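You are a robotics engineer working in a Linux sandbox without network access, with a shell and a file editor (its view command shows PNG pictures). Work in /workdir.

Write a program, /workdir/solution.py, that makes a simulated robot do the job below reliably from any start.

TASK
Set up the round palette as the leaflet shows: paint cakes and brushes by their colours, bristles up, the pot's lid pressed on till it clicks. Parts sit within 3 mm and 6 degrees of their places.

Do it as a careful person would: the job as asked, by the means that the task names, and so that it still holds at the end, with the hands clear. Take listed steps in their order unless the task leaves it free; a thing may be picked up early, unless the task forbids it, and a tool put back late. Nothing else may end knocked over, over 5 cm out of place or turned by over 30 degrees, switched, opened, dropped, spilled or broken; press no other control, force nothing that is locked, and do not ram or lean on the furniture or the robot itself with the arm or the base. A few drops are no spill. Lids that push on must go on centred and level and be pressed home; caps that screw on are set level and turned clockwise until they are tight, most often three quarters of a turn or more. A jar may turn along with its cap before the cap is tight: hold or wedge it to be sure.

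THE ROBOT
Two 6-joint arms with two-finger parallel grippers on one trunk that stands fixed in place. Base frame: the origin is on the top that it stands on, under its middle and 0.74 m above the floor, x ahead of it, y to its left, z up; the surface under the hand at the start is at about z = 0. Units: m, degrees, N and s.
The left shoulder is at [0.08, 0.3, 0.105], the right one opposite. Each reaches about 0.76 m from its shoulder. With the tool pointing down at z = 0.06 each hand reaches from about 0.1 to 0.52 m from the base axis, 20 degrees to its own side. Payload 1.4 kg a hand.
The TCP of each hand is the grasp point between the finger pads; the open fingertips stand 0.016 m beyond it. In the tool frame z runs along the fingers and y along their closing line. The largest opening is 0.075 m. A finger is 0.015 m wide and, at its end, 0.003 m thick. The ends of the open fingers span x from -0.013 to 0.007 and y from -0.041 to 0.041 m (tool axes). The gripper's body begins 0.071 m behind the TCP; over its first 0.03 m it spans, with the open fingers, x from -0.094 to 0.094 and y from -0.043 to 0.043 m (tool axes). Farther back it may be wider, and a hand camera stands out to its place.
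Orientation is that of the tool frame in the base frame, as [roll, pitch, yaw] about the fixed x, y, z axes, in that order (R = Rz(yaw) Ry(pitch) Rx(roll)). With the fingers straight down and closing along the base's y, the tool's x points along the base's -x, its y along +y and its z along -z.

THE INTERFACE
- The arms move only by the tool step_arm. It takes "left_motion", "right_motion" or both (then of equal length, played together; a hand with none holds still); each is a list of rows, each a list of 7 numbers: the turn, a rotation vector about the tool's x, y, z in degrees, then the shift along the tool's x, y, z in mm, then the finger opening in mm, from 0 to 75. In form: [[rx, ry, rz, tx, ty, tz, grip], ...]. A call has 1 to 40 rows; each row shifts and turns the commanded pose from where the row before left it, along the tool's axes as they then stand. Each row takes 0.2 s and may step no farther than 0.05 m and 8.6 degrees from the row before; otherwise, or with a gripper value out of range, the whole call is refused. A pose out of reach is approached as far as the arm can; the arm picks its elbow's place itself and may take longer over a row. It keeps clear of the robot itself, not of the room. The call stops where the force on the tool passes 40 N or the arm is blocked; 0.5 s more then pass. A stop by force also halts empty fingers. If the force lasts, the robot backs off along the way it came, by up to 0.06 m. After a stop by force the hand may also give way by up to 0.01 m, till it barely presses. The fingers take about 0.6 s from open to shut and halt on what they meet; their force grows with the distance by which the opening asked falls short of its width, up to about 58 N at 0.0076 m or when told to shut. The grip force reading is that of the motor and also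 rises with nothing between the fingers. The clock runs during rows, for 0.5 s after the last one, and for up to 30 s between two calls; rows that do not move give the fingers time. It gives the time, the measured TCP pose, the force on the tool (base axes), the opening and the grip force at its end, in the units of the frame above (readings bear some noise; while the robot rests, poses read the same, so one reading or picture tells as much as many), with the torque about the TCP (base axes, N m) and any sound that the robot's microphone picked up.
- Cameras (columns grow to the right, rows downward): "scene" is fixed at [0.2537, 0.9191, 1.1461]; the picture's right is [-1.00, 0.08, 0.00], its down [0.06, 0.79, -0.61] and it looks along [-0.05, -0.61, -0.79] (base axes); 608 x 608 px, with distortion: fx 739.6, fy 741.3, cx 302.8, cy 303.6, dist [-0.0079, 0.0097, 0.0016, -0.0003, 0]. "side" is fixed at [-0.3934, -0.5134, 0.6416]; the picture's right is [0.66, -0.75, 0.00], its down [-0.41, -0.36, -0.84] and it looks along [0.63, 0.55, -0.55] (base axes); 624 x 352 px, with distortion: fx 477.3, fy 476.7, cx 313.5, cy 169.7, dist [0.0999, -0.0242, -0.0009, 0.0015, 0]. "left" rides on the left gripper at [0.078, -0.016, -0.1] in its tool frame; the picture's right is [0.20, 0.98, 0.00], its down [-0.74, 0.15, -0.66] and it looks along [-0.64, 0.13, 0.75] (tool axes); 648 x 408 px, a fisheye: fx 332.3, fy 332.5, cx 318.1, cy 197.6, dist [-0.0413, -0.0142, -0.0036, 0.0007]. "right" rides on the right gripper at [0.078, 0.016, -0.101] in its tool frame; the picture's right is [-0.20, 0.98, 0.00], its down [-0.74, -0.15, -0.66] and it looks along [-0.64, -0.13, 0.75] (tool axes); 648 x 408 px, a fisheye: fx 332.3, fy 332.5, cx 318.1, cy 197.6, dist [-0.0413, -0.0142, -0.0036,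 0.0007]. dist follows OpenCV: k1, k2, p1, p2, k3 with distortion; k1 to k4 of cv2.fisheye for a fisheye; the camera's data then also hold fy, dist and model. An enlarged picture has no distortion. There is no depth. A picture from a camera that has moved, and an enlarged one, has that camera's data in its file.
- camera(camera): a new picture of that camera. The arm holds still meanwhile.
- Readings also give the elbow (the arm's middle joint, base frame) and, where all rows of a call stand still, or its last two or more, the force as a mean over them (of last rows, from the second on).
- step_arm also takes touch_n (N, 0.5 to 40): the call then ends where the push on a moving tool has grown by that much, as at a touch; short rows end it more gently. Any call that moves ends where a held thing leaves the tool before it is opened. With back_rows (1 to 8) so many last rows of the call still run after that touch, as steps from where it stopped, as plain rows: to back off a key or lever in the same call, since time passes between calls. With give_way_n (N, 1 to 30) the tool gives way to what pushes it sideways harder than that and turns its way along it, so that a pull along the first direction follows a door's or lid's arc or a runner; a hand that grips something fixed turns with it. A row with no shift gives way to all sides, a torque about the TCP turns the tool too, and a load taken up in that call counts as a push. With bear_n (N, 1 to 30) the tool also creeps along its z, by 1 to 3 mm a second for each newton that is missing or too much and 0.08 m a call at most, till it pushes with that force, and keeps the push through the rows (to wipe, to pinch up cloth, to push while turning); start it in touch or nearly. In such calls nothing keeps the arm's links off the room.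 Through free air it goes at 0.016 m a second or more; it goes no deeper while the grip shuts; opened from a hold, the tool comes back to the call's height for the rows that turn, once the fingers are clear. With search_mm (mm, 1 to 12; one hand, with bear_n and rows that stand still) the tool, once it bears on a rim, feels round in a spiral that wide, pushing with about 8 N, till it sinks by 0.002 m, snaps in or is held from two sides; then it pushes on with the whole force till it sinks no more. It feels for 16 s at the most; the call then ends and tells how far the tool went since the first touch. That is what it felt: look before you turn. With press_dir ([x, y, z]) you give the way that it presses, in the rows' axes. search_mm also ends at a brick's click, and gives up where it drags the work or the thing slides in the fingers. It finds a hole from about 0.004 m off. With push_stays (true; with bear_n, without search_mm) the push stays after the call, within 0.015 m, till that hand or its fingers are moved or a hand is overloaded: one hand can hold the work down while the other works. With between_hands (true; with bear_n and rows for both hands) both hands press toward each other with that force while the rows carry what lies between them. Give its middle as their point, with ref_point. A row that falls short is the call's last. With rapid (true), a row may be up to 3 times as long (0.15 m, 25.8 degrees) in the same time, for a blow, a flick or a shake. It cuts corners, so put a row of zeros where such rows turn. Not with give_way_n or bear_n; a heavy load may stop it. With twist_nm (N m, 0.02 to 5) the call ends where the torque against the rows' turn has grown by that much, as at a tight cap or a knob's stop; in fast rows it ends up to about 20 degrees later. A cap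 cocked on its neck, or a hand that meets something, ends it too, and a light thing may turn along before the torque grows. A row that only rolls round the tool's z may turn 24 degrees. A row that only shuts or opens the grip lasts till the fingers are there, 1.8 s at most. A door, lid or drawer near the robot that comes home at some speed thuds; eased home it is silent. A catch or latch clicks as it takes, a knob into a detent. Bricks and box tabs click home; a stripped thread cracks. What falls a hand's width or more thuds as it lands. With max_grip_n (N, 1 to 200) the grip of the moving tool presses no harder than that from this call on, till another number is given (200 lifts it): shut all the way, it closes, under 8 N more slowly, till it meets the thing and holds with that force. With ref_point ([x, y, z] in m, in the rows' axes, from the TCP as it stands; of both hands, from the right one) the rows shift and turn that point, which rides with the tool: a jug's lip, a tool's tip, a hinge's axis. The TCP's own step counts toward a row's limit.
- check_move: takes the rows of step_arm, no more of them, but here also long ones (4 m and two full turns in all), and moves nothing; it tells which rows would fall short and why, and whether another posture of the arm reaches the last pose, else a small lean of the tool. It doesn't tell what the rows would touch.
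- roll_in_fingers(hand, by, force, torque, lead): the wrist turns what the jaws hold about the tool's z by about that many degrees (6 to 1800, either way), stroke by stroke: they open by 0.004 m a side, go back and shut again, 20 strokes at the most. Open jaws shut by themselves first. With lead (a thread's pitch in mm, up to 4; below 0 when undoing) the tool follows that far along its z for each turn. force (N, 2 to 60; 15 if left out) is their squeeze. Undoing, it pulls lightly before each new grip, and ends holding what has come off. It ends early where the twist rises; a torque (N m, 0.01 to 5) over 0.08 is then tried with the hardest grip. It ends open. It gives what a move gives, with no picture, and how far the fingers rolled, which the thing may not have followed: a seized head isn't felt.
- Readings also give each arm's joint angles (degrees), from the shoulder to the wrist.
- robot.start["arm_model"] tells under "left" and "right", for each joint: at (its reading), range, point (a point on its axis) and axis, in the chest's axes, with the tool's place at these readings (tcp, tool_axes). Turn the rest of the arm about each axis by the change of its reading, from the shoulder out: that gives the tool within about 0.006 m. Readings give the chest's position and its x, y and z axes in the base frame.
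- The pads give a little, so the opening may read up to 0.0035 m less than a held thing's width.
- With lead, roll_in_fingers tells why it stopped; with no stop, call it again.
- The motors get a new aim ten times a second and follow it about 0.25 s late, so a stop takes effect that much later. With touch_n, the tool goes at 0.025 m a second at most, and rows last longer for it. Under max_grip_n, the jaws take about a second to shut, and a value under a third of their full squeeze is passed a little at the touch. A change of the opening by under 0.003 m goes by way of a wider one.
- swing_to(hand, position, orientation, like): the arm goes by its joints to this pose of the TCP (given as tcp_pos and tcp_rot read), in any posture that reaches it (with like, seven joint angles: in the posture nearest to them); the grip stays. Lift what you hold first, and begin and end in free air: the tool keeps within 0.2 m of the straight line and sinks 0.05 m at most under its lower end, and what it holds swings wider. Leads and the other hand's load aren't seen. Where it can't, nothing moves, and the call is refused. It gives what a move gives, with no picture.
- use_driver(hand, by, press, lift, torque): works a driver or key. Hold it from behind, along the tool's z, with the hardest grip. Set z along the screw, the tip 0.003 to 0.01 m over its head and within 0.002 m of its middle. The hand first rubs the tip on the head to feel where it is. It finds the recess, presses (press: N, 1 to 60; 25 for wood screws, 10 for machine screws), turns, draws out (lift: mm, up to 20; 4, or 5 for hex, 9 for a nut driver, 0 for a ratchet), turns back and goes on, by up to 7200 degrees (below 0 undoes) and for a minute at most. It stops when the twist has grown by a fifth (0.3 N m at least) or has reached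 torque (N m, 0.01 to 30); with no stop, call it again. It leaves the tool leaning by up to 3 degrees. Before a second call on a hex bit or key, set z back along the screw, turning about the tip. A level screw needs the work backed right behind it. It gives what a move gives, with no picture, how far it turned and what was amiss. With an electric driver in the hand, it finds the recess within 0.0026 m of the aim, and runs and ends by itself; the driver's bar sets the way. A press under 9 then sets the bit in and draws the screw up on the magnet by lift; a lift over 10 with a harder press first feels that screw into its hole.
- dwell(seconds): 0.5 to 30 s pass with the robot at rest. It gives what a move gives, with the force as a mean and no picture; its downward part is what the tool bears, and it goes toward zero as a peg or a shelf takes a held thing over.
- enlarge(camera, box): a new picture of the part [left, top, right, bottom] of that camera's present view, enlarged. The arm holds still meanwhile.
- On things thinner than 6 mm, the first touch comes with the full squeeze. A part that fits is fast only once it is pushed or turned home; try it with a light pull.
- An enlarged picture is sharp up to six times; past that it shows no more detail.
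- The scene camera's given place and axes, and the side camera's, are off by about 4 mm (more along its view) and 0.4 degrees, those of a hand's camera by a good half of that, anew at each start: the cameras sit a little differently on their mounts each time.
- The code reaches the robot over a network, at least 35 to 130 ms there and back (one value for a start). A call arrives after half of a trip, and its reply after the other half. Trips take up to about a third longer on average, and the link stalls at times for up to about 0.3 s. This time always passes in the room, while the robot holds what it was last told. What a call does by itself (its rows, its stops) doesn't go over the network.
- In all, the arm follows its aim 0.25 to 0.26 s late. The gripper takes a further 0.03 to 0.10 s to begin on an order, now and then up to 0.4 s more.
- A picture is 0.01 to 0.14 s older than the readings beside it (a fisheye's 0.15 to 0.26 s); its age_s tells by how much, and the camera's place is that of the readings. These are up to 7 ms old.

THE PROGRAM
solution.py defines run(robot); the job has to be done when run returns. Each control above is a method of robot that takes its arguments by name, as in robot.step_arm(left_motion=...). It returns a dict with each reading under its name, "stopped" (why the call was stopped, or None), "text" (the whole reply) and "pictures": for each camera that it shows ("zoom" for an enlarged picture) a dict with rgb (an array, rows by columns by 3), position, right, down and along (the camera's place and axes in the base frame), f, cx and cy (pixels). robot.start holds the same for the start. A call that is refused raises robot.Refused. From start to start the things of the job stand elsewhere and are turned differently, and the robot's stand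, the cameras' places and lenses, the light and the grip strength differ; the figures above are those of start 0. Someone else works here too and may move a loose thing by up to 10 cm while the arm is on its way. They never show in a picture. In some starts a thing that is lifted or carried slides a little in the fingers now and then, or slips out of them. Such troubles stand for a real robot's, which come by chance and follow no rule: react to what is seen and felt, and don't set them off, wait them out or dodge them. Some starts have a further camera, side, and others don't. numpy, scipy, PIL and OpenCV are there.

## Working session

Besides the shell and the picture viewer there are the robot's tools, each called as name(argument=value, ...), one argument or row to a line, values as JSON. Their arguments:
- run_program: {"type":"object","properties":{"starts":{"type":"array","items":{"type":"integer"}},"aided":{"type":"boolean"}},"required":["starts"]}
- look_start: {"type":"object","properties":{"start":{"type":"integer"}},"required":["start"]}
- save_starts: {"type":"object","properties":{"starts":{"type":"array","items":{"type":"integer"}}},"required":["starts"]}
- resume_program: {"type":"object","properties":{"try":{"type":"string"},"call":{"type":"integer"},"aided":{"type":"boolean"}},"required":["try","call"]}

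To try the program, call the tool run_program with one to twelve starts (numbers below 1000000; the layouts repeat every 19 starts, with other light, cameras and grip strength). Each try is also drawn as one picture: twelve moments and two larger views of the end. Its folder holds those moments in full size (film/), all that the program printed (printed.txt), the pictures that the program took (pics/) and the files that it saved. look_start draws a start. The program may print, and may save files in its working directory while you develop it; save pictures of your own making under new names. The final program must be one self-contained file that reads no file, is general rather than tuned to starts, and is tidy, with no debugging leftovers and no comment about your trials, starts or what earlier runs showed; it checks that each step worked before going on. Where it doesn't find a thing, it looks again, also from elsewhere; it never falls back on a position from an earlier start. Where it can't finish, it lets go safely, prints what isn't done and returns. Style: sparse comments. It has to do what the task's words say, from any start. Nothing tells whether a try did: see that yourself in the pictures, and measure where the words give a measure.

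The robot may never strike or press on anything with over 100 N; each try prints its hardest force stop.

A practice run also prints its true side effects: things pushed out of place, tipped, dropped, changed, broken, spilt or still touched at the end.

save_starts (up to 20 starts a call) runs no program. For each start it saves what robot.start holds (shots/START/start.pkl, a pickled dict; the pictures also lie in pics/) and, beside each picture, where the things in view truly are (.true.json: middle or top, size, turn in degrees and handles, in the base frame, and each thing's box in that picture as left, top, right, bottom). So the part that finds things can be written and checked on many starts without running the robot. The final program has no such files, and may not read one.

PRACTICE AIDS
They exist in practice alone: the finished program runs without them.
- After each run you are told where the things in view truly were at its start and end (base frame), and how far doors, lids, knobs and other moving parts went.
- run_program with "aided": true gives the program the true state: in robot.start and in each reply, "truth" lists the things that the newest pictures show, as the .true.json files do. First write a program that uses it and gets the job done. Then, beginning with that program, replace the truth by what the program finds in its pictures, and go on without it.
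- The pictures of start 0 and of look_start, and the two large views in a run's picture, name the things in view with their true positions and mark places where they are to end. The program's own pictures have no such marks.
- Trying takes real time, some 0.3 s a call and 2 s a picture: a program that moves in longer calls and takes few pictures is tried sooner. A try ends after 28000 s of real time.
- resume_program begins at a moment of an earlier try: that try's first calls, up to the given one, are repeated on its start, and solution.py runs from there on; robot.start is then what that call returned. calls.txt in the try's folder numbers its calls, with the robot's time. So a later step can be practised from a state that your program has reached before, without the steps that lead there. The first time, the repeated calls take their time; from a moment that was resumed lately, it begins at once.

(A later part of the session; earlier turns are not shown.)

View /workdir/v/a.png

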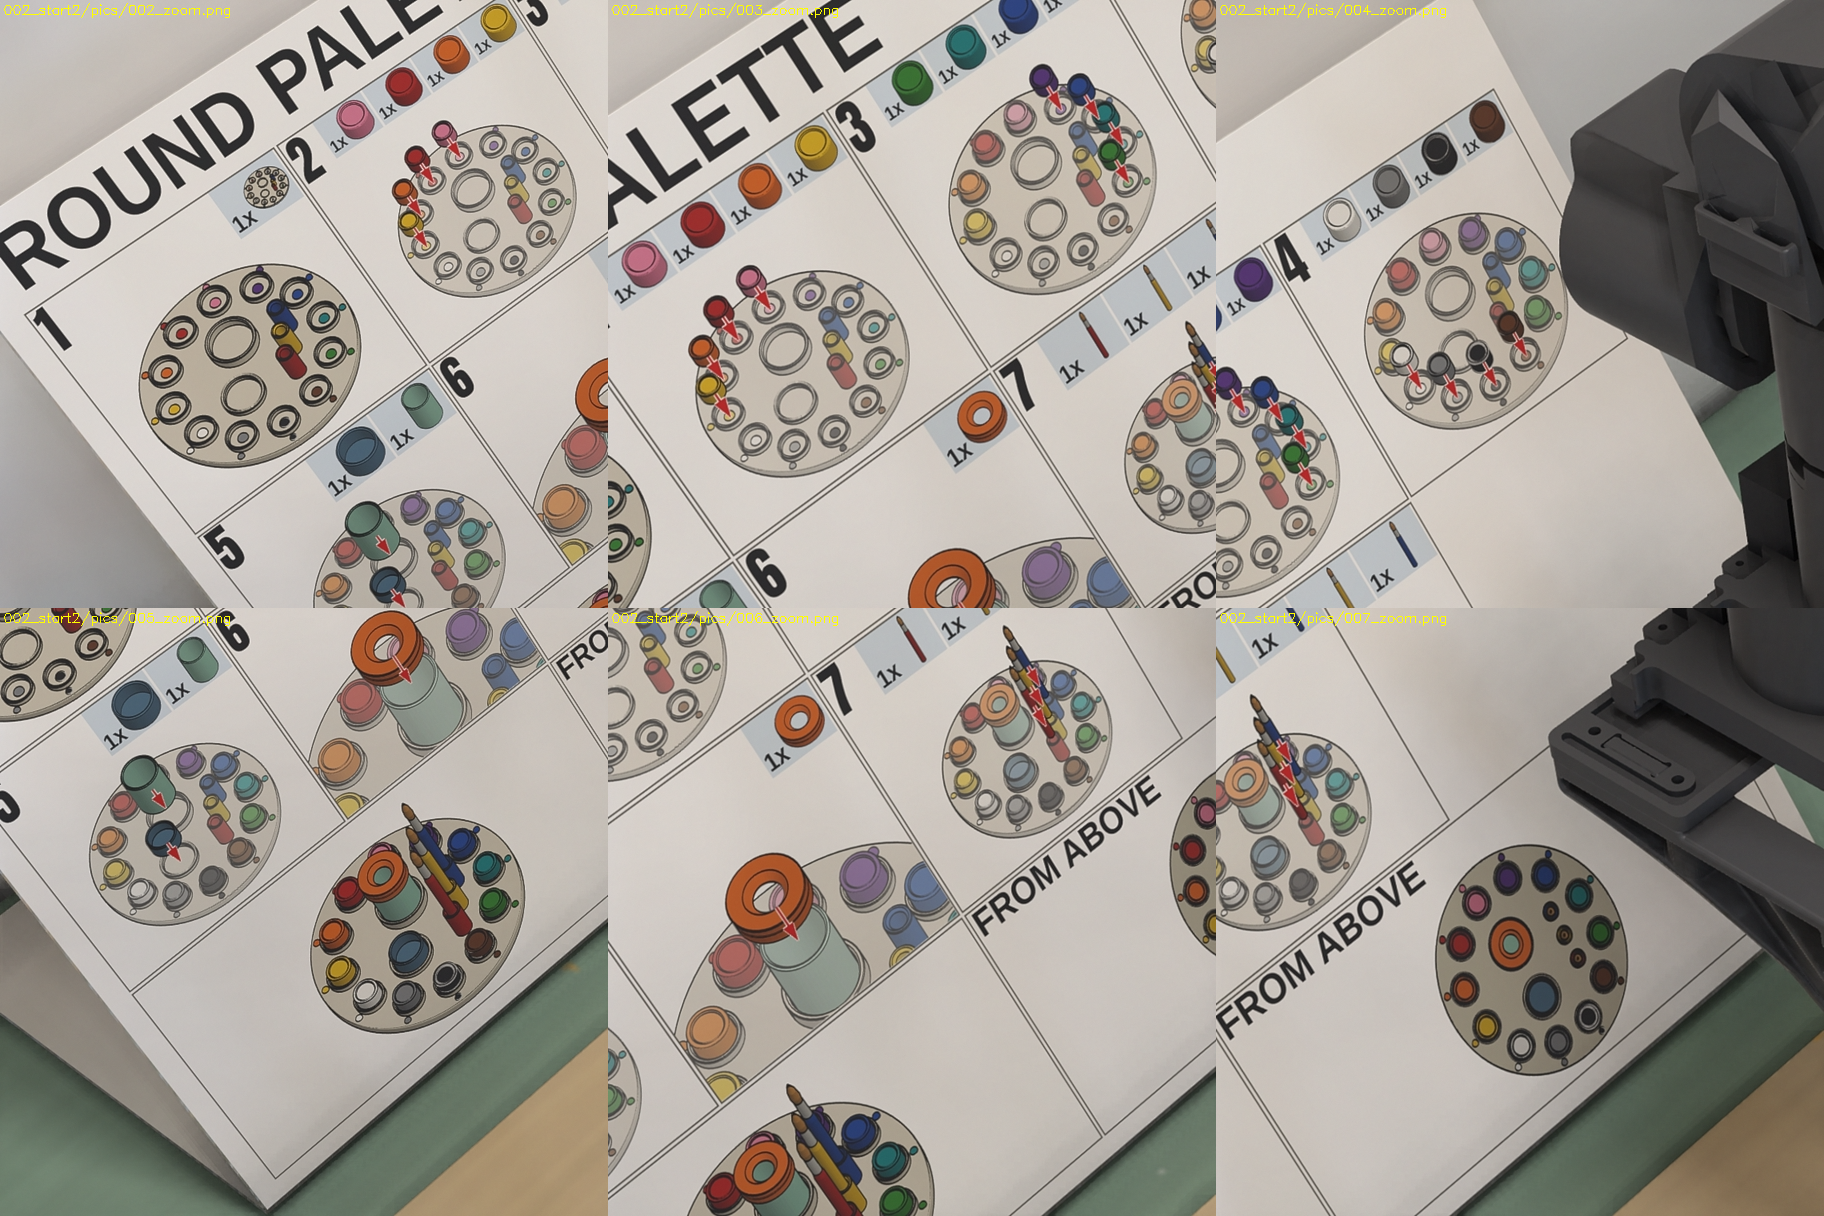

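View /workdir/v/b.png

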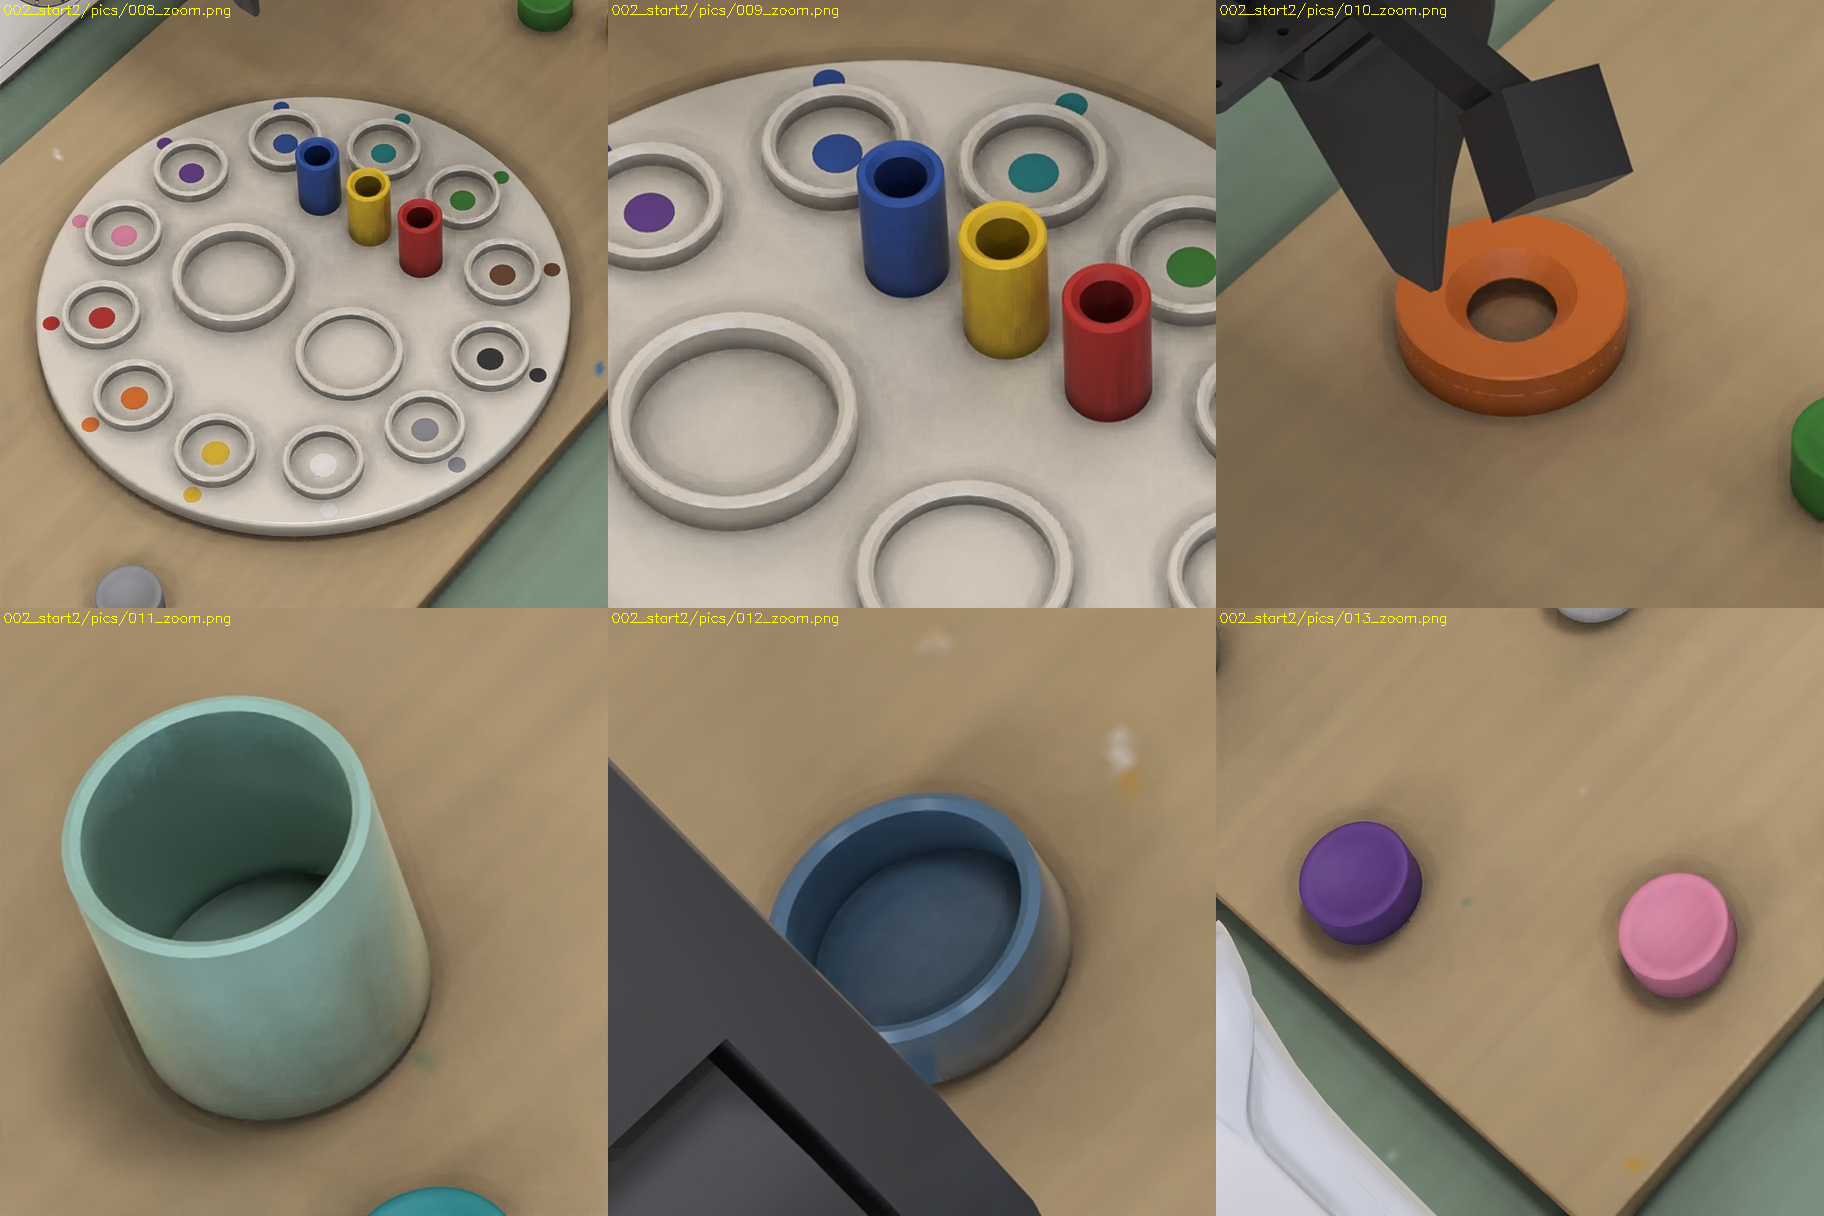

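```bash
cd /workdir
cat > solution.py <<'E'
import numpy as np, pickle, time
from scipy.spatial.transform import Rotation as Rot
def pose(r,h):
    return np.array(r[h+'_tcp_pos']), Rot.from_euler('xyz',r[h+'_tcp_rot'],degrees=True).as_matrix()
def run(robot):
    h='right'
    def st(rows,tag,**k):
        t=time.time()
        r=robot.step_arm(**{h+'_motion':rows},**k)
        print(tag,r['t'],r[h+'_tcp_pos'],r[h+'_tcp_rot'],r[h+'_wrist_force'],r[h+'_joint angles'],r[h+'_gripper_width'],r[h+'_finger_force'],r['stopped'],'%.1f'%(time.time()-t))
        return r
    r=robot.start
    print(r[h+'_tcp_pos'],r[h+'_tcp_rot'])
    for i in range(3): st([[0,0,0,0,0,0,75]],'zero')
    st([[0,0,0,25,25,0,75]]*4,'move')
    for i in range(2): st([[0,0,0,0,0,0,75]],'zero')
    for ax in range(3):
        for sg,n in ((1,5),(-1,8),(1,3)):
            for i in range(n):
                row=[0,0,0,0,0,0,75]; row[3+ax]=sg*1.0
                st([row],'ax%d %+d'%(ax,sg))
    for ax in range(3):
        for sg,n in ((1,2),(-1,4),(1,2)):
            for i in range(n):
                row=[0,0,0,0,0,0,75]; row[3+ax]=sg*10.0
                st([row],'AX%d %+d'%(ax,sg))
    for ax in range(3):
        for sg,n in ((1,2),(-1,4),(1,2)):
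            for i in range(n):
                row=[0,0,0,0,0,0,75]; row[ax]=sg*1.0
                st([row],'ROT%d %+d'%(ax,sg))
    r=robot.dwell(seconds=3); print(r['text'])
    for g in (50,30,12,0):
        st([[0,0,0,0,0,0,g]],'g')
        robot.camera(camera=h)
E
```

```text
(no output)
```

run_program(
  starts=[2],
)

```text
start 2: the program ran to its end; ended at 96 s after 111 calls; force stops 0; side effects: none; picture: runs/003_start2/film.png
truly, at the start (base frame, m): paint cake middle [0.295, -0.443, 0.02], turned -90.0 degrees; paint cake middle [0.161, -0.445, 0.014], turned 75.0 degrees; paint cake middle [0.243, -0.426, 0.02], turned -105.0 degrees; paint cake middle [0.209, 0.179, 0.02], turned 88.0 degrees; paint cake middle [0.289, 0.222, 0.02], turned -149.0 degrees; paint cake middle [0.126, -0.044, 0.008], turned -154.0 degrees; paint cake middle [0.313, 0.065, 0.02], turned 170.0 degrees; paint cake middle [0.341, -0.425, 0.02], turned -177.0 degrees; paint cake middle [0.141, 0.054, 0.008], turned -59.0 degrees; paint cake middle [0.178, 0.121, 0.02], turned -178.0 degrees; paint cake middle [0.272, -0.016, 0.02], turned -96.0 degrees; paint cake middle [0.307, 0.116, 0.02], turned -73.0 degrees; round brush middle [0.287, -0.552, 0.028], turned -90.0 degrees; round brush middle [0.287, -0.598, 0.028], turned -90.0 degrees; round brush middle [0.287, -0.506, 0.028], turned -90.0 degrees; rinsing pot middle [0.377, 0.039, 0.04], turned 29.0 degrees
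truly, at the end (base frame, m): paint cake middle [0.295, -0.443, 0.02], turned -90.0 degrees; paint cake middle [0.161, -0.445, 0.014], turned 75.0 degrees; paint cake middle [0.243, -0.426, 0.02], turned -105.0 degrees; paint cake middle [0.209, 0.179, 0.02], turned 88.0 degrees; paint cake middle [0.289, 0.222, 0.02], turned -149.0 degrees; paint cake middle [0.126, -0.044, 0.008], turned -154.0 degrees; paint cake middle [0.313, 0.065, 0.02], turned 170.0 degrees; paint cake middle [0.341, -0.425, 0.02], turned -177.0 degrees; paint cake middle [0.141, 0.054, 0.008], turned -59.0 degrees; paint cake middle [0.178, 0.121, 0.02], turned -178.0 degrees; paint cake middle [0.272, -0.016, 0.02], turned -96.0 degrees; paint cake middle [0.307, 0.116, 0.02], turned -73.0 degrees; round brush middle [0.287, -0.552, 0.028], turned -90.0 degrees; round brush middle [0.287, -0.598, 0.028], turned -90.0 degrees; round brush middle [0.287, -0.506, 0.028], turned -90.0 degrees; rinsing pot middle [0.377, 0.039, 0.04], turned 29.0 degrees
1] [179.9, 0.3, 179.7] [-1.6, -0.5, -1.2] [19.7, 5.9, 0.0, 97.0, 76.8, 90.0, 20.0] 0.0754 0.0 None 0.7
ROT2 +1 81.2 [0.2985, -0.1979, 0.1305] [179.9, 0.4, 179.0] [1.4, 0.3, 0.6] [19.8, 5.7, 0.0, 97.3, 76.7, 90.1, 20.7] 0.0754 0.1 None 0.8
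ROT2 +1 82.0 [0.2986, -0.1978, 0.1304] [179.9, 0.3, 178.2] [0.6, 0.3, 0.4] [19.6, 5.7, 0.0, 97.3, 76.7, 90.0, 21.4] 0.0754 0.0 None 0.7
ROT2 -1 82.9 [0.2985, -0.1978, 0.1304] [179.9, 0.3, 178.6] [-0.7, -0.7, -0.2] [19.7, 5.7, 0.0, 97.3, 76.7, 90.0, 21.1] 0.0754 0.1 None 1.3
ROT2 -1 83.7 [0.2987, -0.1984, 0.1304] [179.9, 0.3, 179.6] [-0.9, 0.3, -0.9] [19.7, 5.8, 0.0, 97.2, 76.7, 90.0, 20.1] 0.0754 0.2 None 0.6
ROT2 -1 84.6 [0.299, -0.1981, 0.1305] [179.9, 0.3, -179.3] [-1.4, -0.5, -0.7] [19.9, 5.9, 0.0, 97.0, 76.7, 90.0, 19.2] 0.0754 0.1 None 0.7
ROT2 -1 85.4 [0.2989, -0.1983, 0.1306] [179.9, 0.3, -178.6] [0.1, -1.3, -1.0] [20.0, 5.9, 0.0, 97.0, 76.7, 90.0, 18.5] 0.0754 0.1 None 0.7
ROT2 +1 86.3 [0.299, -0.1985, 0.1306] [179.9, 0.4, -179.0] [0.6, 0.2, -1.3] [19.9, 5.9, 0.0, 97.0, 76.7, 90.0, 18.9] 0.0754 0.1 None 0.8
ROT2 +1 87.1 [0.2987, -0.1982, 0.1304] [179.9, 0.3, -179.8] [0.6, 1.2, -0.1] [19.8, 5.9, 0.0, 97.1, 76.7, 90.0, 19.7] 0.0754 0.0 None 0.7
t: 90.8
left_tcp_pos: [0.4001, 0.2974, 0.1155]
left_tcp_rot: [-179.8, 0.5, -179.9]
left_wrist_force: [-0.1, 0.1, 0.1]
left_mean force: [0.0, -0.1, 0.02]
left_ft_torque: [0.01, 0.02, -0.01]
left_gripper_width: 0.0752
left_finger_force: 0.0
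left_joint angles: [0.3, 24.7, 0.0, 76.6, 78.3, 89.8, 0.3]
left_elbow: [0.1912, 0.2968, 0.3466]
right_tcp_pos: [0.2987, -0.1983, 0.1304]
right_tcp_rot: [179.9, 0.3, -179.8]
right_wrist_force: [0.2, -0.1, 0.3]
right_mean force: [0.63, 0.23, 0.14]
right_ft_torque: [0.01, -0.02, 0.0]
right_gripper_width: 0.0754
right_finger_force: 0.0
right_joint angles: [19.8, 5.9, 0.0, 97.1, 76.7, 90.0, 19.7]
right_elbow: [0.1035, -0.2809, 0.3673]
chest position: [0.0, 0.0001, 0.105]
chest axes: [[1.0, 0.0, 0.0], [0.0, 1.0, 0.0], [0.0, 0.0, 1.0]]
g 91.8 [0.2988, -0.1985, 0.1303] [179.9, 0.3, 179.9] [0.7, 0.1, -0.5] [19.7, 5.9, 0.0, 97.1, 76.7, 90.0, 19.9] 0.0501 0.0 None 0.9
g 93.0 [0.2988, -0.1985, 0.1303] [179.9, 0.3, 179.9] [0.1, -0.4, 0.1] [19.7, 5.9, 0.0, 97.1, 76.7, 90.0, 19.9] 0.0299 0.1 None 0.8
g 94.2 [0.2988, -0.1985, 0.1303] [179.9, 0.3, 179.9] [-0.2, 0.2, 0.1] [19.7, 5.9, 0.0, 97.1, 76.7, 90.0, 19.9] 0.0117 0.0 None 0.9
g 95.4 [0.2988, -0.1985, 0.1303] [179.9, 0.3, 179.9] [0.0, 0.1, 0.2] [19.7, 5.9, 0.0, 97.1, 76.7, 90.0, 19.9] 0.0 40.7 None 0.8
```

```bash
cd /workdir; cat runs/003_start2/printed.txt
```

```text
[0.3987, -0.298, 0.1306] [179.8, 0.2, 179.9]
zero 0.8 [0.3987, -0.298, 0.1306] [179.8, 0.2, 179.9] [-0.5, 0.3, 0.0] [0.2, 24.9, 0.0, 72.8, 82.1, 89.8, 0.3] 0.0754 0.0 None 0.5
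zero 1.7 [0.3987, -0.298, 0.1306] [179.8, 0.2, 179.9] [-0.2, -1.0, -0.5] [0.2, 24.9, 0.0, 72.8, 82.1, 89.8, 0.3] 0.0754 0.0 None 0.5
zero 2.5 [0.3987, -0.298, 0.1306] [179.8, 0.2, 179.9] [0.4, 0.2, -0.3] [0.2, 24.9, 0.0, 72.8, 82.1, 89.8, 0.3] 0.0754 0.0 None 0.6
move 4.0 [0.2971, -0.1975, 0.1304] [179.6, 0.0, -180.0] [1.6, 0.2, 1.5] [19.8, 5.7, 0.0, 97.3, 76.8, 89.6, 19.8] 0.0754 0.1 None 1.0
zero 4.8 [0.2969, -0.1973, 0.1304] [179.6, -0.1, -180.0] [2.2, 0.7, 0.7] [19.8, 5.8, 0.0, 97.3, 76.8, 89.6, 19.8] 0.0754 0.0 None 0.7
zero 5.7 [0.2969, -0.1974, 0.1304] [179.6, -0.1, -180.0] [0.9, 1.3, 0.6] [19.8, 5.8, 0.0, 97.3, 76.8, 89.6, 19.8] 0.0754 0.1 None 0.5
ax0 +1 6.5 [0.2969, -0.1974, 0.1304] [179.6, -0.1, -180.0] [0.8, 0.2, 0.4] [19.8, 5.7, 0.0, 97.4, 76.8, 89.6, 19.8] 0.0754 0.1 None 1.3
ax0 +1 7.3 [0.2958, -0.1974, 0.1303] [179.6, 0.0, -180.0] [0.7, -0.4, -0.9] [19.9, 5.5, 0.0, 97.6, 76.8, 89.6, 19.9] 0.0754 0.1 None 0.6
ax0 +1 8.2 [0.2949, -0.1972, 0.1307] [179.6, 0.0, -180.0] [0.3, 0.0, 1.1] [20.0, 5.4, 0.0, 97.7, 76.8, 89.6, 20.0] 0.0754 0.1 None 0.6
ax0 +1 9.0 [0.2949, -0.1971, 0.1306] [179.6, 0.0, -180.0] [1.5, -0.7, 0.3] [20.0, 5.4, 0.0, 97.7, 76.8, 89.6, 20.0] 0.0754 0.0 None 0.6
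ax0 +1 9.9 [0.2941, -0.1971, 0.1307] [179.6, 0.0, -180.0] [1.6, 0.4, 0.5] [20.1, 5.1, 0.0, 98.0, 76.8, 89.6, 20.1] 0.0754 0.1 None 0.6
ax0 -1 10.7 [0.2946, -0.1971, 0.1307] [179.6, 0.0, -180.0] [-0.8, 0.2, -1.1] [20.1, 5.2, 0.0, 97.8, 76.8, 89.6, 20.1] 0.0754 0.1 None 0.7
ax0 -1 11.6 [0.2951, -0.1968, 0.1302] [179.6, 0.0, -180.0] [-0.9, 0.2, 0.1] [20.0, 5.4, 0.0, 97.8, 76.7, 89.6, 20.0] 0.0754 0.1 None 1.1
ax0 -1 12.4 [0.2965, -0.1971, 0.1303] [179.5, 0.1, 179.9] [-1.5, -1.1, -0.6] [19.9, 5.6, 0.0, 97.5, 76.7, 89.6, 20.0] 0.0754 0.2 None 0.6
ax0 -1 13.3 [0.2979, -0.1964, 0.1305] [179.5, 0.1, 179.9] [0.1, -0.2, -1.3] [19.9, 5.8, 0.0, 97.2, 76.7, 89.6, 20.0] 0.0754 0.0 None 0.5
ax0 -1 14.1 [0.2988, -0.1971, 0.1306] [179.5, 0.2, 179.8] [-0.1, -0.4, 0.1] [19.8, 5.9, 0.0, 97.1, 76.7, 89.6, 20.0] 0.0754 0.0 None 0.6
ax0 -1 14.9 [0.2998, -0.1968, 0.1307] [179.5, 0.2, 179.8] [-1.7, -0.4, -0.2] [19.7, 6.1, 0.0, 96.8, 76.7, 89.6, 19.9] 0.0754 0.0 None 0.5
ax0 -1 15.8 [0.3012, -0.1964, 0.1304] [179.5, 0.2, 179.8] [-2.5, 0.4, -1.1] [19.7, 6.4, 0.0, 96.5, 76.7, 89.6, 19.9] 0.0754 0.0 None 0.6
ax0 -1 16.6 [0.3025, -0.1966, 0.1305] [179.5, 0.2, 179.7] [-1.5, -0.1, -0.2] [19.6, 6.6, 0.0, 96.3, 76.7, 89.6, 19.8] 0.0754 0.1 None 1.3
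ax0 +1 17.5 [0.3013, -0.1966, 0.1303] [179.5, 0.2, 179.8] [1.6, -0.1, 0.4] [19.7, 6.5, 0.0, 96.5, 76.7, 89.6, 19.9] 0.0754 0.1 None 0.6
ax0 +1 18.3 [0.3, -0.197, 0.1301] [179.5, 0.1, 179.9] [1.4, 1.2, 0.9] [19.7, 6.2, 0.0, 96.8, 76.7, 89.6, 19.9] 0.0754 0.1 None 0.7
ax0 +1 19.2 [0.2999, -0.1971, 0.1301] [179.6, 0.1, 179.9] [1.6, 0.5, 0.4] [19.7, 6.3, 0.0, 96.8, 76.7, 89.6, 19.9] 0.0754 0.0 None 0.7
ax1 +1 20.0 [0.299, -0.1966, 0.1299] [179.6, 0.0, 179.9] [0.9, -0.3, 0.5] [19.8, 6.2, 0.0, 97.0, 76.7, 89.6, 19.9] 0.0754 0.1 None 0.7
ax1 +1 20.9 [0.2986, -0.1957, 0.1303] [179.6, 0.0, 180.0] [0.2, -0.2, -0.3] [20.0, 6.2, 0.0, 96.9, 76.8, 89.6, 20.0] 0.0754 0.0 None 0.8
ax1 +1 21.8 [0.2988, -0.1945, 0.1305] [179.5, 0.1, 180.0] [-1.6, -1.6, -1.0] [20.2, 6.3, 0.0, 96.8, 76.7, 89.6, 20.2] 0.0754 0.1 None 1.4
ax1 +1 22.6 [0.2989, -0.1939, 0.1304] [179.5, 0.1, 180.0] [0.4, -0.7, -0.2] [20.3, 6.2, 0.0, 96.8, 76.8, 89.6, 20.3] 0.0754 0.1 None 0.5
ax1 +1 23.4 [0.2983, -0.1934, 0.1303] [179.5, 0.1, 180.0] [-0.4, -0.1, 0.6] [20.5, 6.2, 0.0, 96.8, 76.8, 89.6, 20.4] 0.0754 0.2 None 0.5
ax1 -1 24.3 [0.2983, -0.1934, 0.1303] [179.5, 0.1, -179.9] [0.6, 0.0, 0.9] [20.5, 6.2, 0.0, 96.8, 76.8, 89.6, 20.4] 0.0754 0.0 None 0.5
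ax1 -1 25.1 [0.298, -0.1939, 0.1302] [179.6, 0.0, -180.0] [1.6, 0.9, 0.1] [20.4, 6.2, 0.0, 96.9, 76.8, 89.6, 20.4] 0.0754 0.1 None 0.6
ax1 -1 26.0 [0.2984, -0.1949, 0.13] [179.6, 0.0, 179.8] [0.6, 0.2, 0.6] [20.2, 6.2, 0.0, 96.9, 76.7, 89.6, 20.3] 0.0754 0.0 None 0.7
ax1 -1 26.9 [0.2983, -0.1962, 0.1299] [179.6, 0.0, 179.8] [-0.2, -0.2, 0.4] [20.0, 6.1, 0.0, 97.0, 76.7, 89.6, 20.2] 0.0754 0.1 None 1.4
ax1 -1 27.7 [0.2981, -0.1972, 0.1299] [179.6, 0.0, 179.7] [0.9, 0.7, 0.0] [19.8, 6.0, 0.0, 97.2, 76.7, 89.6, 20.0] 0.0754 0.2 None 0.7
ax1 -1 28.5 [0.2983, -0.1984, 0.1304] [179.6, 0.0, 179.7] [-0.5, 0.7, -0.4] [19.6, 5.9, 0.0, 97.2, 76.8, 89.6, 19.8] 0.0754 0.1 None 0.6
ax1 -1 29.4 [0.2985, -0.1994, 0.1303] [179.6, 0.0, 179.7] [1.2, 0.5, 0.7] [19.4, 5.8, 0.0, 97.3, 76.7, 89.6, 19.7] 0.0754 0.1 None 0.6
ax1 -1 30.3 [0.2984, -0.1994, 0.1303] [179.6, 0.0, 179.7] [1.1, 0.5, 0.3] [19.4, 5.8, 0.0, 97.3, 76.8, 89.6, 19.7] 0.0754 0.1 None 0.6
ax1 +1 31.1 [0.2984, -0.1994, 0.1302] [179.6, 0.0, 179.7] [0.5, -0.5, -0.1] [19.4, 5.8, 0.0, 97.3, 76.8, 89.6, 19.7] 0.0754 0.0 None 0.7
ax1 +1 31.9 [0.2982, -0.1981, 0.1303] [179.6, 0.0, 179.9] [-1.8, -0.5, -0.5] [19.6, 5.9, 0.0, 97.2, 76.8, 89.6, 19.7] 0.0754 0.0 None 1.4
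ax1 +1 32.8 [0.2984, -0.1975, 0.1305] [179.6, 0.1, 179.9] [-0.3, 0.2, 1.0] [19.7, 6.0, 0.0, 97.1, 76.8, 89.6, 19.8] 0.0754 0.1 None 0.7
ax2 +1 33.6 [0.2989, -0.1977, 0.13] [179.6, 0.1, 179.9] [0.0, -0.2, -0.3] [19.7, 6.0, 0.0, 97.2, 76.6, 89.6, 19.8] 0.0754 0.2 None 0.7
ax2 +1 34.5 [0.2986, -0.1972, 0.1291] [179.6, 0.1, 179.9] [0.5, -0.4, 1.0] [19.8, 6.0, 0.0, 97.4, 76.4, 89.6, 19.8] 0.0754 0.0 None 0.6
ax2 +1 35.3 [0.2986, -0.1973, 0.1283] [179.6, 0.1, 179.9] [0.4, 0.0, 0.4] [19.7, 6.0, 0.0, 97.5, 76.3, 89.6, 19.8] 0.0754 0.0 None 0.6
ax2 +1 36.2 [0.2983, -0.1972, 0.1274] [179.6, 0.0, 179.9] [-0.1, 0.0, 0.5] [19.8, 6.0, 0.0, 97.8, 76.1, 89.6, 19.9] 0.0754 0.1 None 0.6
ax2 +1 37.0 [0.2982, -0.1973, 0.1269] [179.6, 0.0, 179.9] [0.7, -0.8, -0.2] [19.8, 6.0, 0.0, 97.9, 76.0, 89.6, 19.9] 0.0754 0.0 None 1.4
ax2 -1 37.9 [0.299, -0.197, 0.1271] [179.6, 0.1, 179.9] [-1.4, -0.8, -0.1] [19.8, 6.1, 0.0, 97.7, 76.0, 89.6, 19.9] 0.0754 0.1 None 0.7
ax2 -1 38.7 [0.2993, -0.1969, 0.128] [179.6, 0.1, 179.9] [0.1, -0.9, 0.0] [19.8, 6.1, 0.0, 97.5, 76.2, 89.6, 19.9] 0.0754 0.0 None 0.7
ax2 -1 39.5 [0.2989, -0.1971, 0.1285] [179.6, 0.1, 179.9] [0.0, 0.1, -0.9] [19.7, 6.1, 0.0, 97.4, 76.3, 89.6, 19.9] 0.0754 0.0 None 0.6
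ax2 -1 40.4 [0.2991, -0.197, 0.1294] [179.6, 0.1, 179.9] [-2.2, -1.4, -0.5] [19.8, 6.1, 0.0, 97.2, 76.5, 89.6, 19.9] 0.0754 0.0 None 0.6
ax2 -1 41.2 [0.2985, -0.1969, 0.1296] [179.6, 0.1, 179.9] [0.2, -0.2, 0.1] [19.8, 6.0, 0.0, 97.2, 76.6, 89.6, 19.9] 0.0754 0.0 None 0.6
ax2 -1 42.1 [0.2984, -0.1975, 0.131] [179.6, 0.1, 179.9] [0.0, -0.5, -0.4] [19.7, 5.9, 0.0, 97.0, 76.9, 89.6, 19.9] 0.0754 0.1 None 1.3
ax2 -1 42.9 [0.2985, -0.1975, 0.131] [179.6, 0.1, 179.9] [0.0, -0.4, -1.3] [19.7, 5.9, 0.0, 97.0, 76.9, 89.6, 19.9] 0.0754 0.1 None 0.6
ax2 -1 43.8 [0.2989, -0.1969, 0.1338] [179.6, 0.2, 179.9] [-1.3, -0.7, -0.9] [19.8, 6.0, 0.0, 96.3, 77.4, 89.6, 19.9] 0.0754 0.1 None 0.6
ax2 +1 44.6 [0.2979, -0.1971, 0.1329] [179.6, 0.1, 179.9] [1.8, 0.1, 0.8] [19.9, 5.9, 0.0, 96.6, 77.3, 89.6, 19.9] 0.0754 0.1 None 0.5
ax2 +1 45.5 [0.2985, -0.1973, 0.1323] [179.6, 0.1, 179.9] [0.9, 0.2, 0.1] [19.8, 5.9, 0.0, 96.7, 77.2, 89.6, 19.9] 0.0754 0.1 None 0.6
ax2 +1 46.3 [0.2984, -0.1974, 0.1315] [179.6, 0.1, 179.8] [-0.1, 0.2, 0.2] [19.7, 6.0, 0.0, 96.8, 77.0, 89.6, 19.9] 0.0754 0.1 None 0.6
AX0 +1 47.1 [0.2881, -0.1973, 0.1305] [179.6, 0.0, -180.0] [1.8, 0.5, 0.2] [20.4, 3.9, 0.0, 99.3, 76.7, 89.6, 20.4] 0.0754 0.0 None 1.2
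AX0 +1 48.0 [0.2782, -0.1968, 0.1307] [179.6, 0.0, -180.0] [1.6, -0.4, 0.8] [21.3, 1.9, 0.0, 101.3, 76.6, 89.6, 21.3] 0.0754 0.1 None 0.6
AX0 -1 48.8 [0.2877, -0.1966, 0.1311] [179.6, 0.1, 179.8] [-2.7, -0.1, -1.9] [20.6, 3.8, 0.0, 99.4, 76.6, 89.6, 20.8] 0.0754 0.0 None 0.5
AX0 -1 49.7 [0.2981, -0.1965, 0.1307] [179.6, 0.1, 179.7] [-2.1, -1.0, -1.9] [19.9, 5.9, 0.0, 97.1, 76.7, 89.6, 20.2] 0.0754 0.0 None 0.6
AX0 -1 50.6 [0.3082, -0.1969, 0.1305] [179.5, 0.2, 179.7] [-1.4, -0.3, -2.0] [19.2, 7.8, 0.0, 94.9, 76.9, 89.7, 19.4] 0.0754 0.0 None 0.6
AX0 -1 51.4 [0.3181, -0.1971, 0.1307] [179.6, 0.2, 179.7] [-2.1, -0.5, -1.6] [18.6, 9.9, 0.0, 92.5, 77.2, 89.7, 18.8] 0.0754 0.0 None 0.6
AX0 +1 52.2 [0.3082, -0.1972, 0.1305] [179.6, 0.0, 180.0] [2.1, -0.4, 0.7] [19.2, 8.1, 0.0, 94.7, 77.1, 89.7, 19.2] 0.0754 0.0 None 1.3
AX0 +1 53.1 [0.298, -0.1979, 0.1305] [179.7, -0.1, 180.0] [0.3, 0.5, 1.0] [19.7, 6.0, 0.0, 97.1, 76.9, 89.7, 19.8] 0.0754 0.1 None 0.7
AX1 +1 53.9 [0.2973, -0.188, 0.1306] [179.6, 0.0, 180.0] [-1.3, -1.4, -0.6] [21.5, 6.6, 0.0, 96.4, 76.9, 89.6, 21.6] 0.0754 0.0 None 0.6
AX1 +1 54.8 [0.2983, -0.1779, 0.1311] [179.5, 0.1, 180.0] [-0.8, -0.6, -0.7] [23.1, 7.4, 0.0, 95.4, 76.9, 89.6, 23.1] 0.0754 0.1 None 0.7
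AX1 -1 55.6 [0.2982, -0.1872, 0.1307] [179.6, 0.1, 179.8] [0.4, 0.1, 1.1] [21.5, 6.7, 0.0, 96.2, 76.9, 89.6, 21.8] 0.0754 0.0 None 0.5
AX1 -1 56.4 [0.298, -0.1978, 0.1305] [179.6, 0.0, 179.7] [1.8, 0.3, 0.7] [19.7, 6.0, 0.0, 97.1, 76.9, 89.6, 20.0] 0.0754 0.0 None 0.6
AX1 -1 57.3 [0.2988, -0.2072, 0.1305] [179.7, 0.0, 179.7] [1.1, 0.2, 0.2] [17.9, 5.4, 0.0, 97.6, 76.8, 89.7, 18.2] 0.0754 0.0 None 1.4
AX1 -1 58.1 [0.2983, -0.2181, 0.1306] [179.7, -0.1, 179.7] [1.0, 0.9, 1.5] [16.0, 4.7, 0.0, 98.5, 76.8, 89.7, 16.2] 0.0754 0.1 None 0.7
AX1 +1 59.0 [0.2982, -0.2077, 0.1309] [179.7, 0.0, 180.0] [-0.1, -0.4, -1.2] [17.9, 5.3, 0.0, 97.7, 76.8, 89.7, 18.0] 0.0754 0.0 None 0.6
AX1 +1 59.8 [0.2987, -0.1981, 0.1311] [179.6, 0.1, 180.0] [-1.6, -0.9, -2.1] [19.6, 5.9, 0.0, 97.0, 76.9, 89.7, 19.6] 0.0754 0.1 None 0.5
AX2 +1 60.6 [0.2991, -0.198, 0.1227] [179.6, 0.1, 179.9] [0.0, 0.2, 1.4] [19.6, 6.0, 0.0, 98.9, 74.9, 89.7, 19.7] 0.0754 0.1 None 0.7
AX2 +1 61.5 [0.2987, -0.1977, 0.1127] [179.6, 0.1, 179.9] [0.1, 0.8, 0.8] [19.7, 6.0, 0.0, 101.0, 72.7, 89.7, 19.8] 0.0754 0.1 None 0.7
AX2 -1 62.3 [0.2984, -0.1977, 0.1213] [179.6, 0.1, 179.9] [-2.2, -1.7, -2.4] [19.7, 5.9, 0.0, 99.3, 74.6, 89.7, 19.8] 0.0754 0.1 None 1.3
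AX2 -1 63.2 [0.2985, -0.1977, 0.1305] [179.6, 0.1, 179.9] [-1.9, -0.7, -1.0] [19.7, 5.9, 0.0, 97.1, 76.7, 89.7, 19.8] 0.0754 0.1 None 0.5
AX2 -1 64.0 [0.298, -0.1976, 0.1407] [179.6, 0.1, 180.0] [0.1, -1.4, -0.2] [19.8, 5.9, 0.0, 94.9, 79.1, 89.7, 19.8] 0.0754 0.0 None 0.5
AX2 -1 64.9 [0.2985, -0.1975, 0.1507] [179.6, 0.2, 179.9] [-2.1, 0.1, -1.8] [19.8, 6.0, 0.0, 92.3, 81.3, 89.7, 19.8] 0.0754 0.2 None 0.5
AX2 +1 65.7 [0.2986, -0.1974, 0.1411] [179.6, 0.1, 179.9] [1.4, -0.1, 1.8] [19.8, 6.0, 0.0, 94.5, 79.2, 89.7, 19.8] 0.0754 0.1 None 0.6
AX2 +1 66.5 [0.298, -0.1981, 0.1311] [179.6, 0.0, 179.8] [2.5, 0.8, 0.6] [19.7, 5.9, 0.0, 97.0, 77.0, 89.7, 19.8] 0.0754 0.0 None 0.7
ROT0 +1 67.4 [0.2988, -0.198, 0.1309] [-179.4, 0.1, 180.0] [-1.0, -1.1, -0.2] [20.2, 6.3, 0.0, 96.6, 77.2, 90.6, 20.2] 0.0754 0.0 None 1.2
ROT0 +1 68.2 [0.2989, -0.1971, 0.131] [-178.5, 0.3, -179.9] [-0.4, -0.1, -0.4] [20.8, 6.5, 0.0, 96.4, 77.4, 91.5, 20.7] 0.0754 0.1 None 0.6
ROT0 -1 69.1 [0.2994, -0.1979, 0.1309] [-178.9, 0.1, 179.7] [-0.6, -0.2, -0.4] [20.3, 6.6, 0.0, 96.3, 77.4, 91.1, 20.6] 0.0754 0.0 None 0.5
ROT0 -1 69.9 [0.2991, -0.1977, 0.1306] [-179.7, 0.2, 179.6] [1.6, 1.4, 1.0] [20.0, 6.2, 0.0, 96.8, 77.0, 90.4, 20.4] 0.0754 0.1 None 0.5
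ROT0 -1 70.8 [0.2993, -0.1989, 0.1302] [179.2, 0.3, 179.9] [1.0, 1.3, 0.6] [19.3, 5.6, 0.0, 97.4, 76.3, 89.3, 19.4] 0.0754 0.1 None 0.5
ROT0 -1 71.6 [0.2992, -0.1983, 0.1303] [178.0, 0.2, 179.7] [1.4, 1.5, 0.5] [18.7, 5.5, 0.0, 97.6, 76.1, 88.2, 19.1] 0.0754 0.2 None 0.6
ROT0 +1 72.5 [0.2989, -0.198, 0.1315] [178.7, 0.1, 179.7] [-0.4, -0.8, -0.9] [19.1, 5.7, 0.0, 97.1, 76.6, 88.8, 19.4] 0.0754 0.1 None 1.4
ROT0 +1 73.3 [0.299, -0.1975, 0.1314] [179.6, 0.3, 179.8] [-0.1, -0.3, -0.3] [19.7, 5.9, 0.0, 96.9, 76.8, 89.8, 19.9] 0.0754 0.0 None 0.8
ROT1 +1 74.2 [0.2996, -0.1978, 0.1309] [179.8, -0.7, 179.7] [-1.2, -0.8, -1.1] [19.6, 6.9, 0.0, 96.1, 77.6, 89.6, 19.8] 0.0754 0.0 None 0.6
ROT1 +1 75.0 [0.2994, -0.1984, 0.1309] [-179.9, -1.6, 179.6] [-1.7, -0.1, -0.6] [19.4, 7.7, 0.0, 95.4, 78.5, 89.5, 19.8] 0.0754 0.1 None 0.7
ROT1 -1 76.0 [0.2995, -0.1988, 0.1307] [179.8, -0.9, 179.9] [2.8, 0.9, 0.8] [19.4, 7.0, 0.0, 96.0, 77.8, 89.5, 19.5] 0.0754 0.0 None 0.8
ROT1 -1 76.9 [0.2997, -0.1984, 0.1305] [179.7, 0.0, -180.0] [1.5, -0.8, 1.1] [19.5, 6.2, 0.0, 96.8, 76.9, 89.7, 19.6] 0.0754 0.0 None 0.6
ROT1 -1 77.7 [0.299, -0.1983, 0.1305] [179.8, 1.2, -179.9] [2.2, -0.7, 0.5] [19.9, 5.1, 0.0, 97.8, 75.9, 90.2, 19.8] 0.0754 0.0 None 1.5
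ROT1 -1 78.5 [0.2987, -0.198, 0.1304] [179.8, 1.9, 179.8] [2.6, -0.4, 0.6] [20.1, 4.4, 0.0, 98.4, 75.2, 90.5, 20.3] 0.0754 0.1 None 0.7
ROT1 +1 79.4 [0.2988, -0.198, 0.1313] [179.7, 1.0, 179.8] [-1.2, -0.2, -1.4] [19.9, 5.2, 0.0, 97.6, 76.2, 90.1, 20.1] 0.0754 0.0 None 0.7
ROT1 +1 80.2 [0.2992, -0.1982, 0.131] [179.9, 0.3, 179.7] [-1.6, -0.5, -1.2] [19.7, 5.9, 0.0, 97.0, 76.8, 90.0, 20.0] 0.0754 0.0 None 0.7
ROT2 +1 81.2 [0.2985, -0.1979, 0.1305] [179.9, 0.4, 179.0] [1.4, 0.3, 0.6] [19.8, 5.7, 0.0, 97.3, 76.7, 90.1, 20.7] 0.0754 0.1 None 0.8
ROT2 +1 82.0 [0.2986, -0.1978, 0.1304] [179.9, 0.3, 178.2] [0.6, 0.3, 0.4] [19.6, 5.7, 0.0, 97.3, 76.7, 90.0, 21.4] 0.0754 0.0 None 0.7
ROT2 -1 82.9 [0.2985, -0.1978, 0.1304] [179.9, 0.3, 178.6] [-0.7, -0.7, -0.2] [19.7, 5.7, 0.0, 97.3, 76.7, 90.0, 21.1] 0.0754 0.1 None 1.3
ROT2 -1 83.7 [0.2987, -0.1984, 0.1304] [179.9, 0.3, 179.6] [-0.9, 0.3, -0.9] [19.7, 5.8, 0.0, 97.2, 76.7, 90.0, 20.1] 0.0754 0.2 None 0.6
ROT2 -1 84.6 [0.299, -0.1981, 0.1305] [179.9, 0.3, -179.3] [-1.4, -0.5, -0.7] [19.9, 5.9, 0.0, 97.0, 76.7, 90.0, 19.2] 0.0754 0.1 None 0.7
ROT2 -1 85.4 [0.2989, -0.1983, 0.1306] [179.9, 0.3, -178.6] [0.1, -1.3, -1.0] [20.0, 5.9, 0.0, 97.0, 76.7, 90.0, 18.5] 0.0754 0.1 None 0.7
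ROT2 +1 86.3 [0.299, -0.1985, 0.1306] [179.9, 0.4, -179.0] [0.6, 0.2, -1.3] [19.9, 5.9, 0.0, 97.0, 76.7, 90.0, 18.9] 0.0754 0.1 None 0.8
ROT2 +1 87.1 [0.2987, -0.1982, 0.1304] [179.9, 0.3, -179.8] [0.6, 1.2, -0.1] [19.8, 5.9, 0.0, 97.1, 76.7, 90.0, 19.7] 0.0754 0.0 None 0.7
t: 90.8
left_tcp_pos: [0.4001, 0.2974, 0.1155]
left_tcp_rot: [-179.8, 0.5, -179.9]
left_wrist_force: [-0.1, 0.1, 0.1]
left_mean force: [0.0, -0.1, 0.02]
left_ft_torque: [0.01, 0.02, -0.01]
left_gripper_width: 0.0752
left_finger_force: 0.0
left_joint angles: [0.3, 24.7, 0.0, 76.6, 78.3, 89.8, 0.3]
left_elbow: [0.1912, 0.2968, 0.3466]
right_tcp_pos: [0.2987, -0.1983, 0.1304]
right_tcp_rot: [179.9, 0.3, -179.8]
right_wrist_force: [0.2, -0.1, 0.3]
right_mean force: [0.63, 0.23, 0.14]
right_ft_torque: [0.01, -0.02, 0.0]
right_gripper_width: 0.0754
right_finger_force: 0.0
right_joint angles: [19.8, 5.9, 0.0, 97.1, 76.7, 90.0, 19.7]
right_elbow: [0.1035, -0.2809, 0.3673]
chest position: [0.0, 0.0001, 0.105]
chest axes: [[1.0, 0.0, 0.0], [0.0, 1.0, 0.0], [0.0, 0.0, 1.0]]
g 91.8 [0.2988, -0.1985, 0.1303] [179.9, 0.3, 179.9] [0.7, 0.1, -0.5] [19.7, 5.9, 0.0, 97.1, 76.7, 90.0, 19.9] 0.0501 0.0 None 0.9
g 93.0 [0.2988, -0.1985, 0.1303] [179.9, 0.3, 179.9] [0.1, -0.4, 0.1] [19.7, 5.9, 0.0, 97.1, 76.7, 90.0, 19.9] 0.0299 0.1 None 0.8
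g 94.2 [0.2988, -0.1985, 0.1303] [179.9, 0.3, 179.9] [-0.2, 0.2, 0.1] [19.7, 5.9, 0.0, 97.1, 76.7, 90.0, 19.9] 0.0117 0.0 None 0.9
g 95.4 [0.2988, -0.1985, 0.1303] [179.9, 0.3, 179.9] [0.0, 0.1, 0.2] [19.7, 5.9, 0.0, 97.1, 76.7, 90.0, 19.9] 0.0 40.7 None 0.8
```

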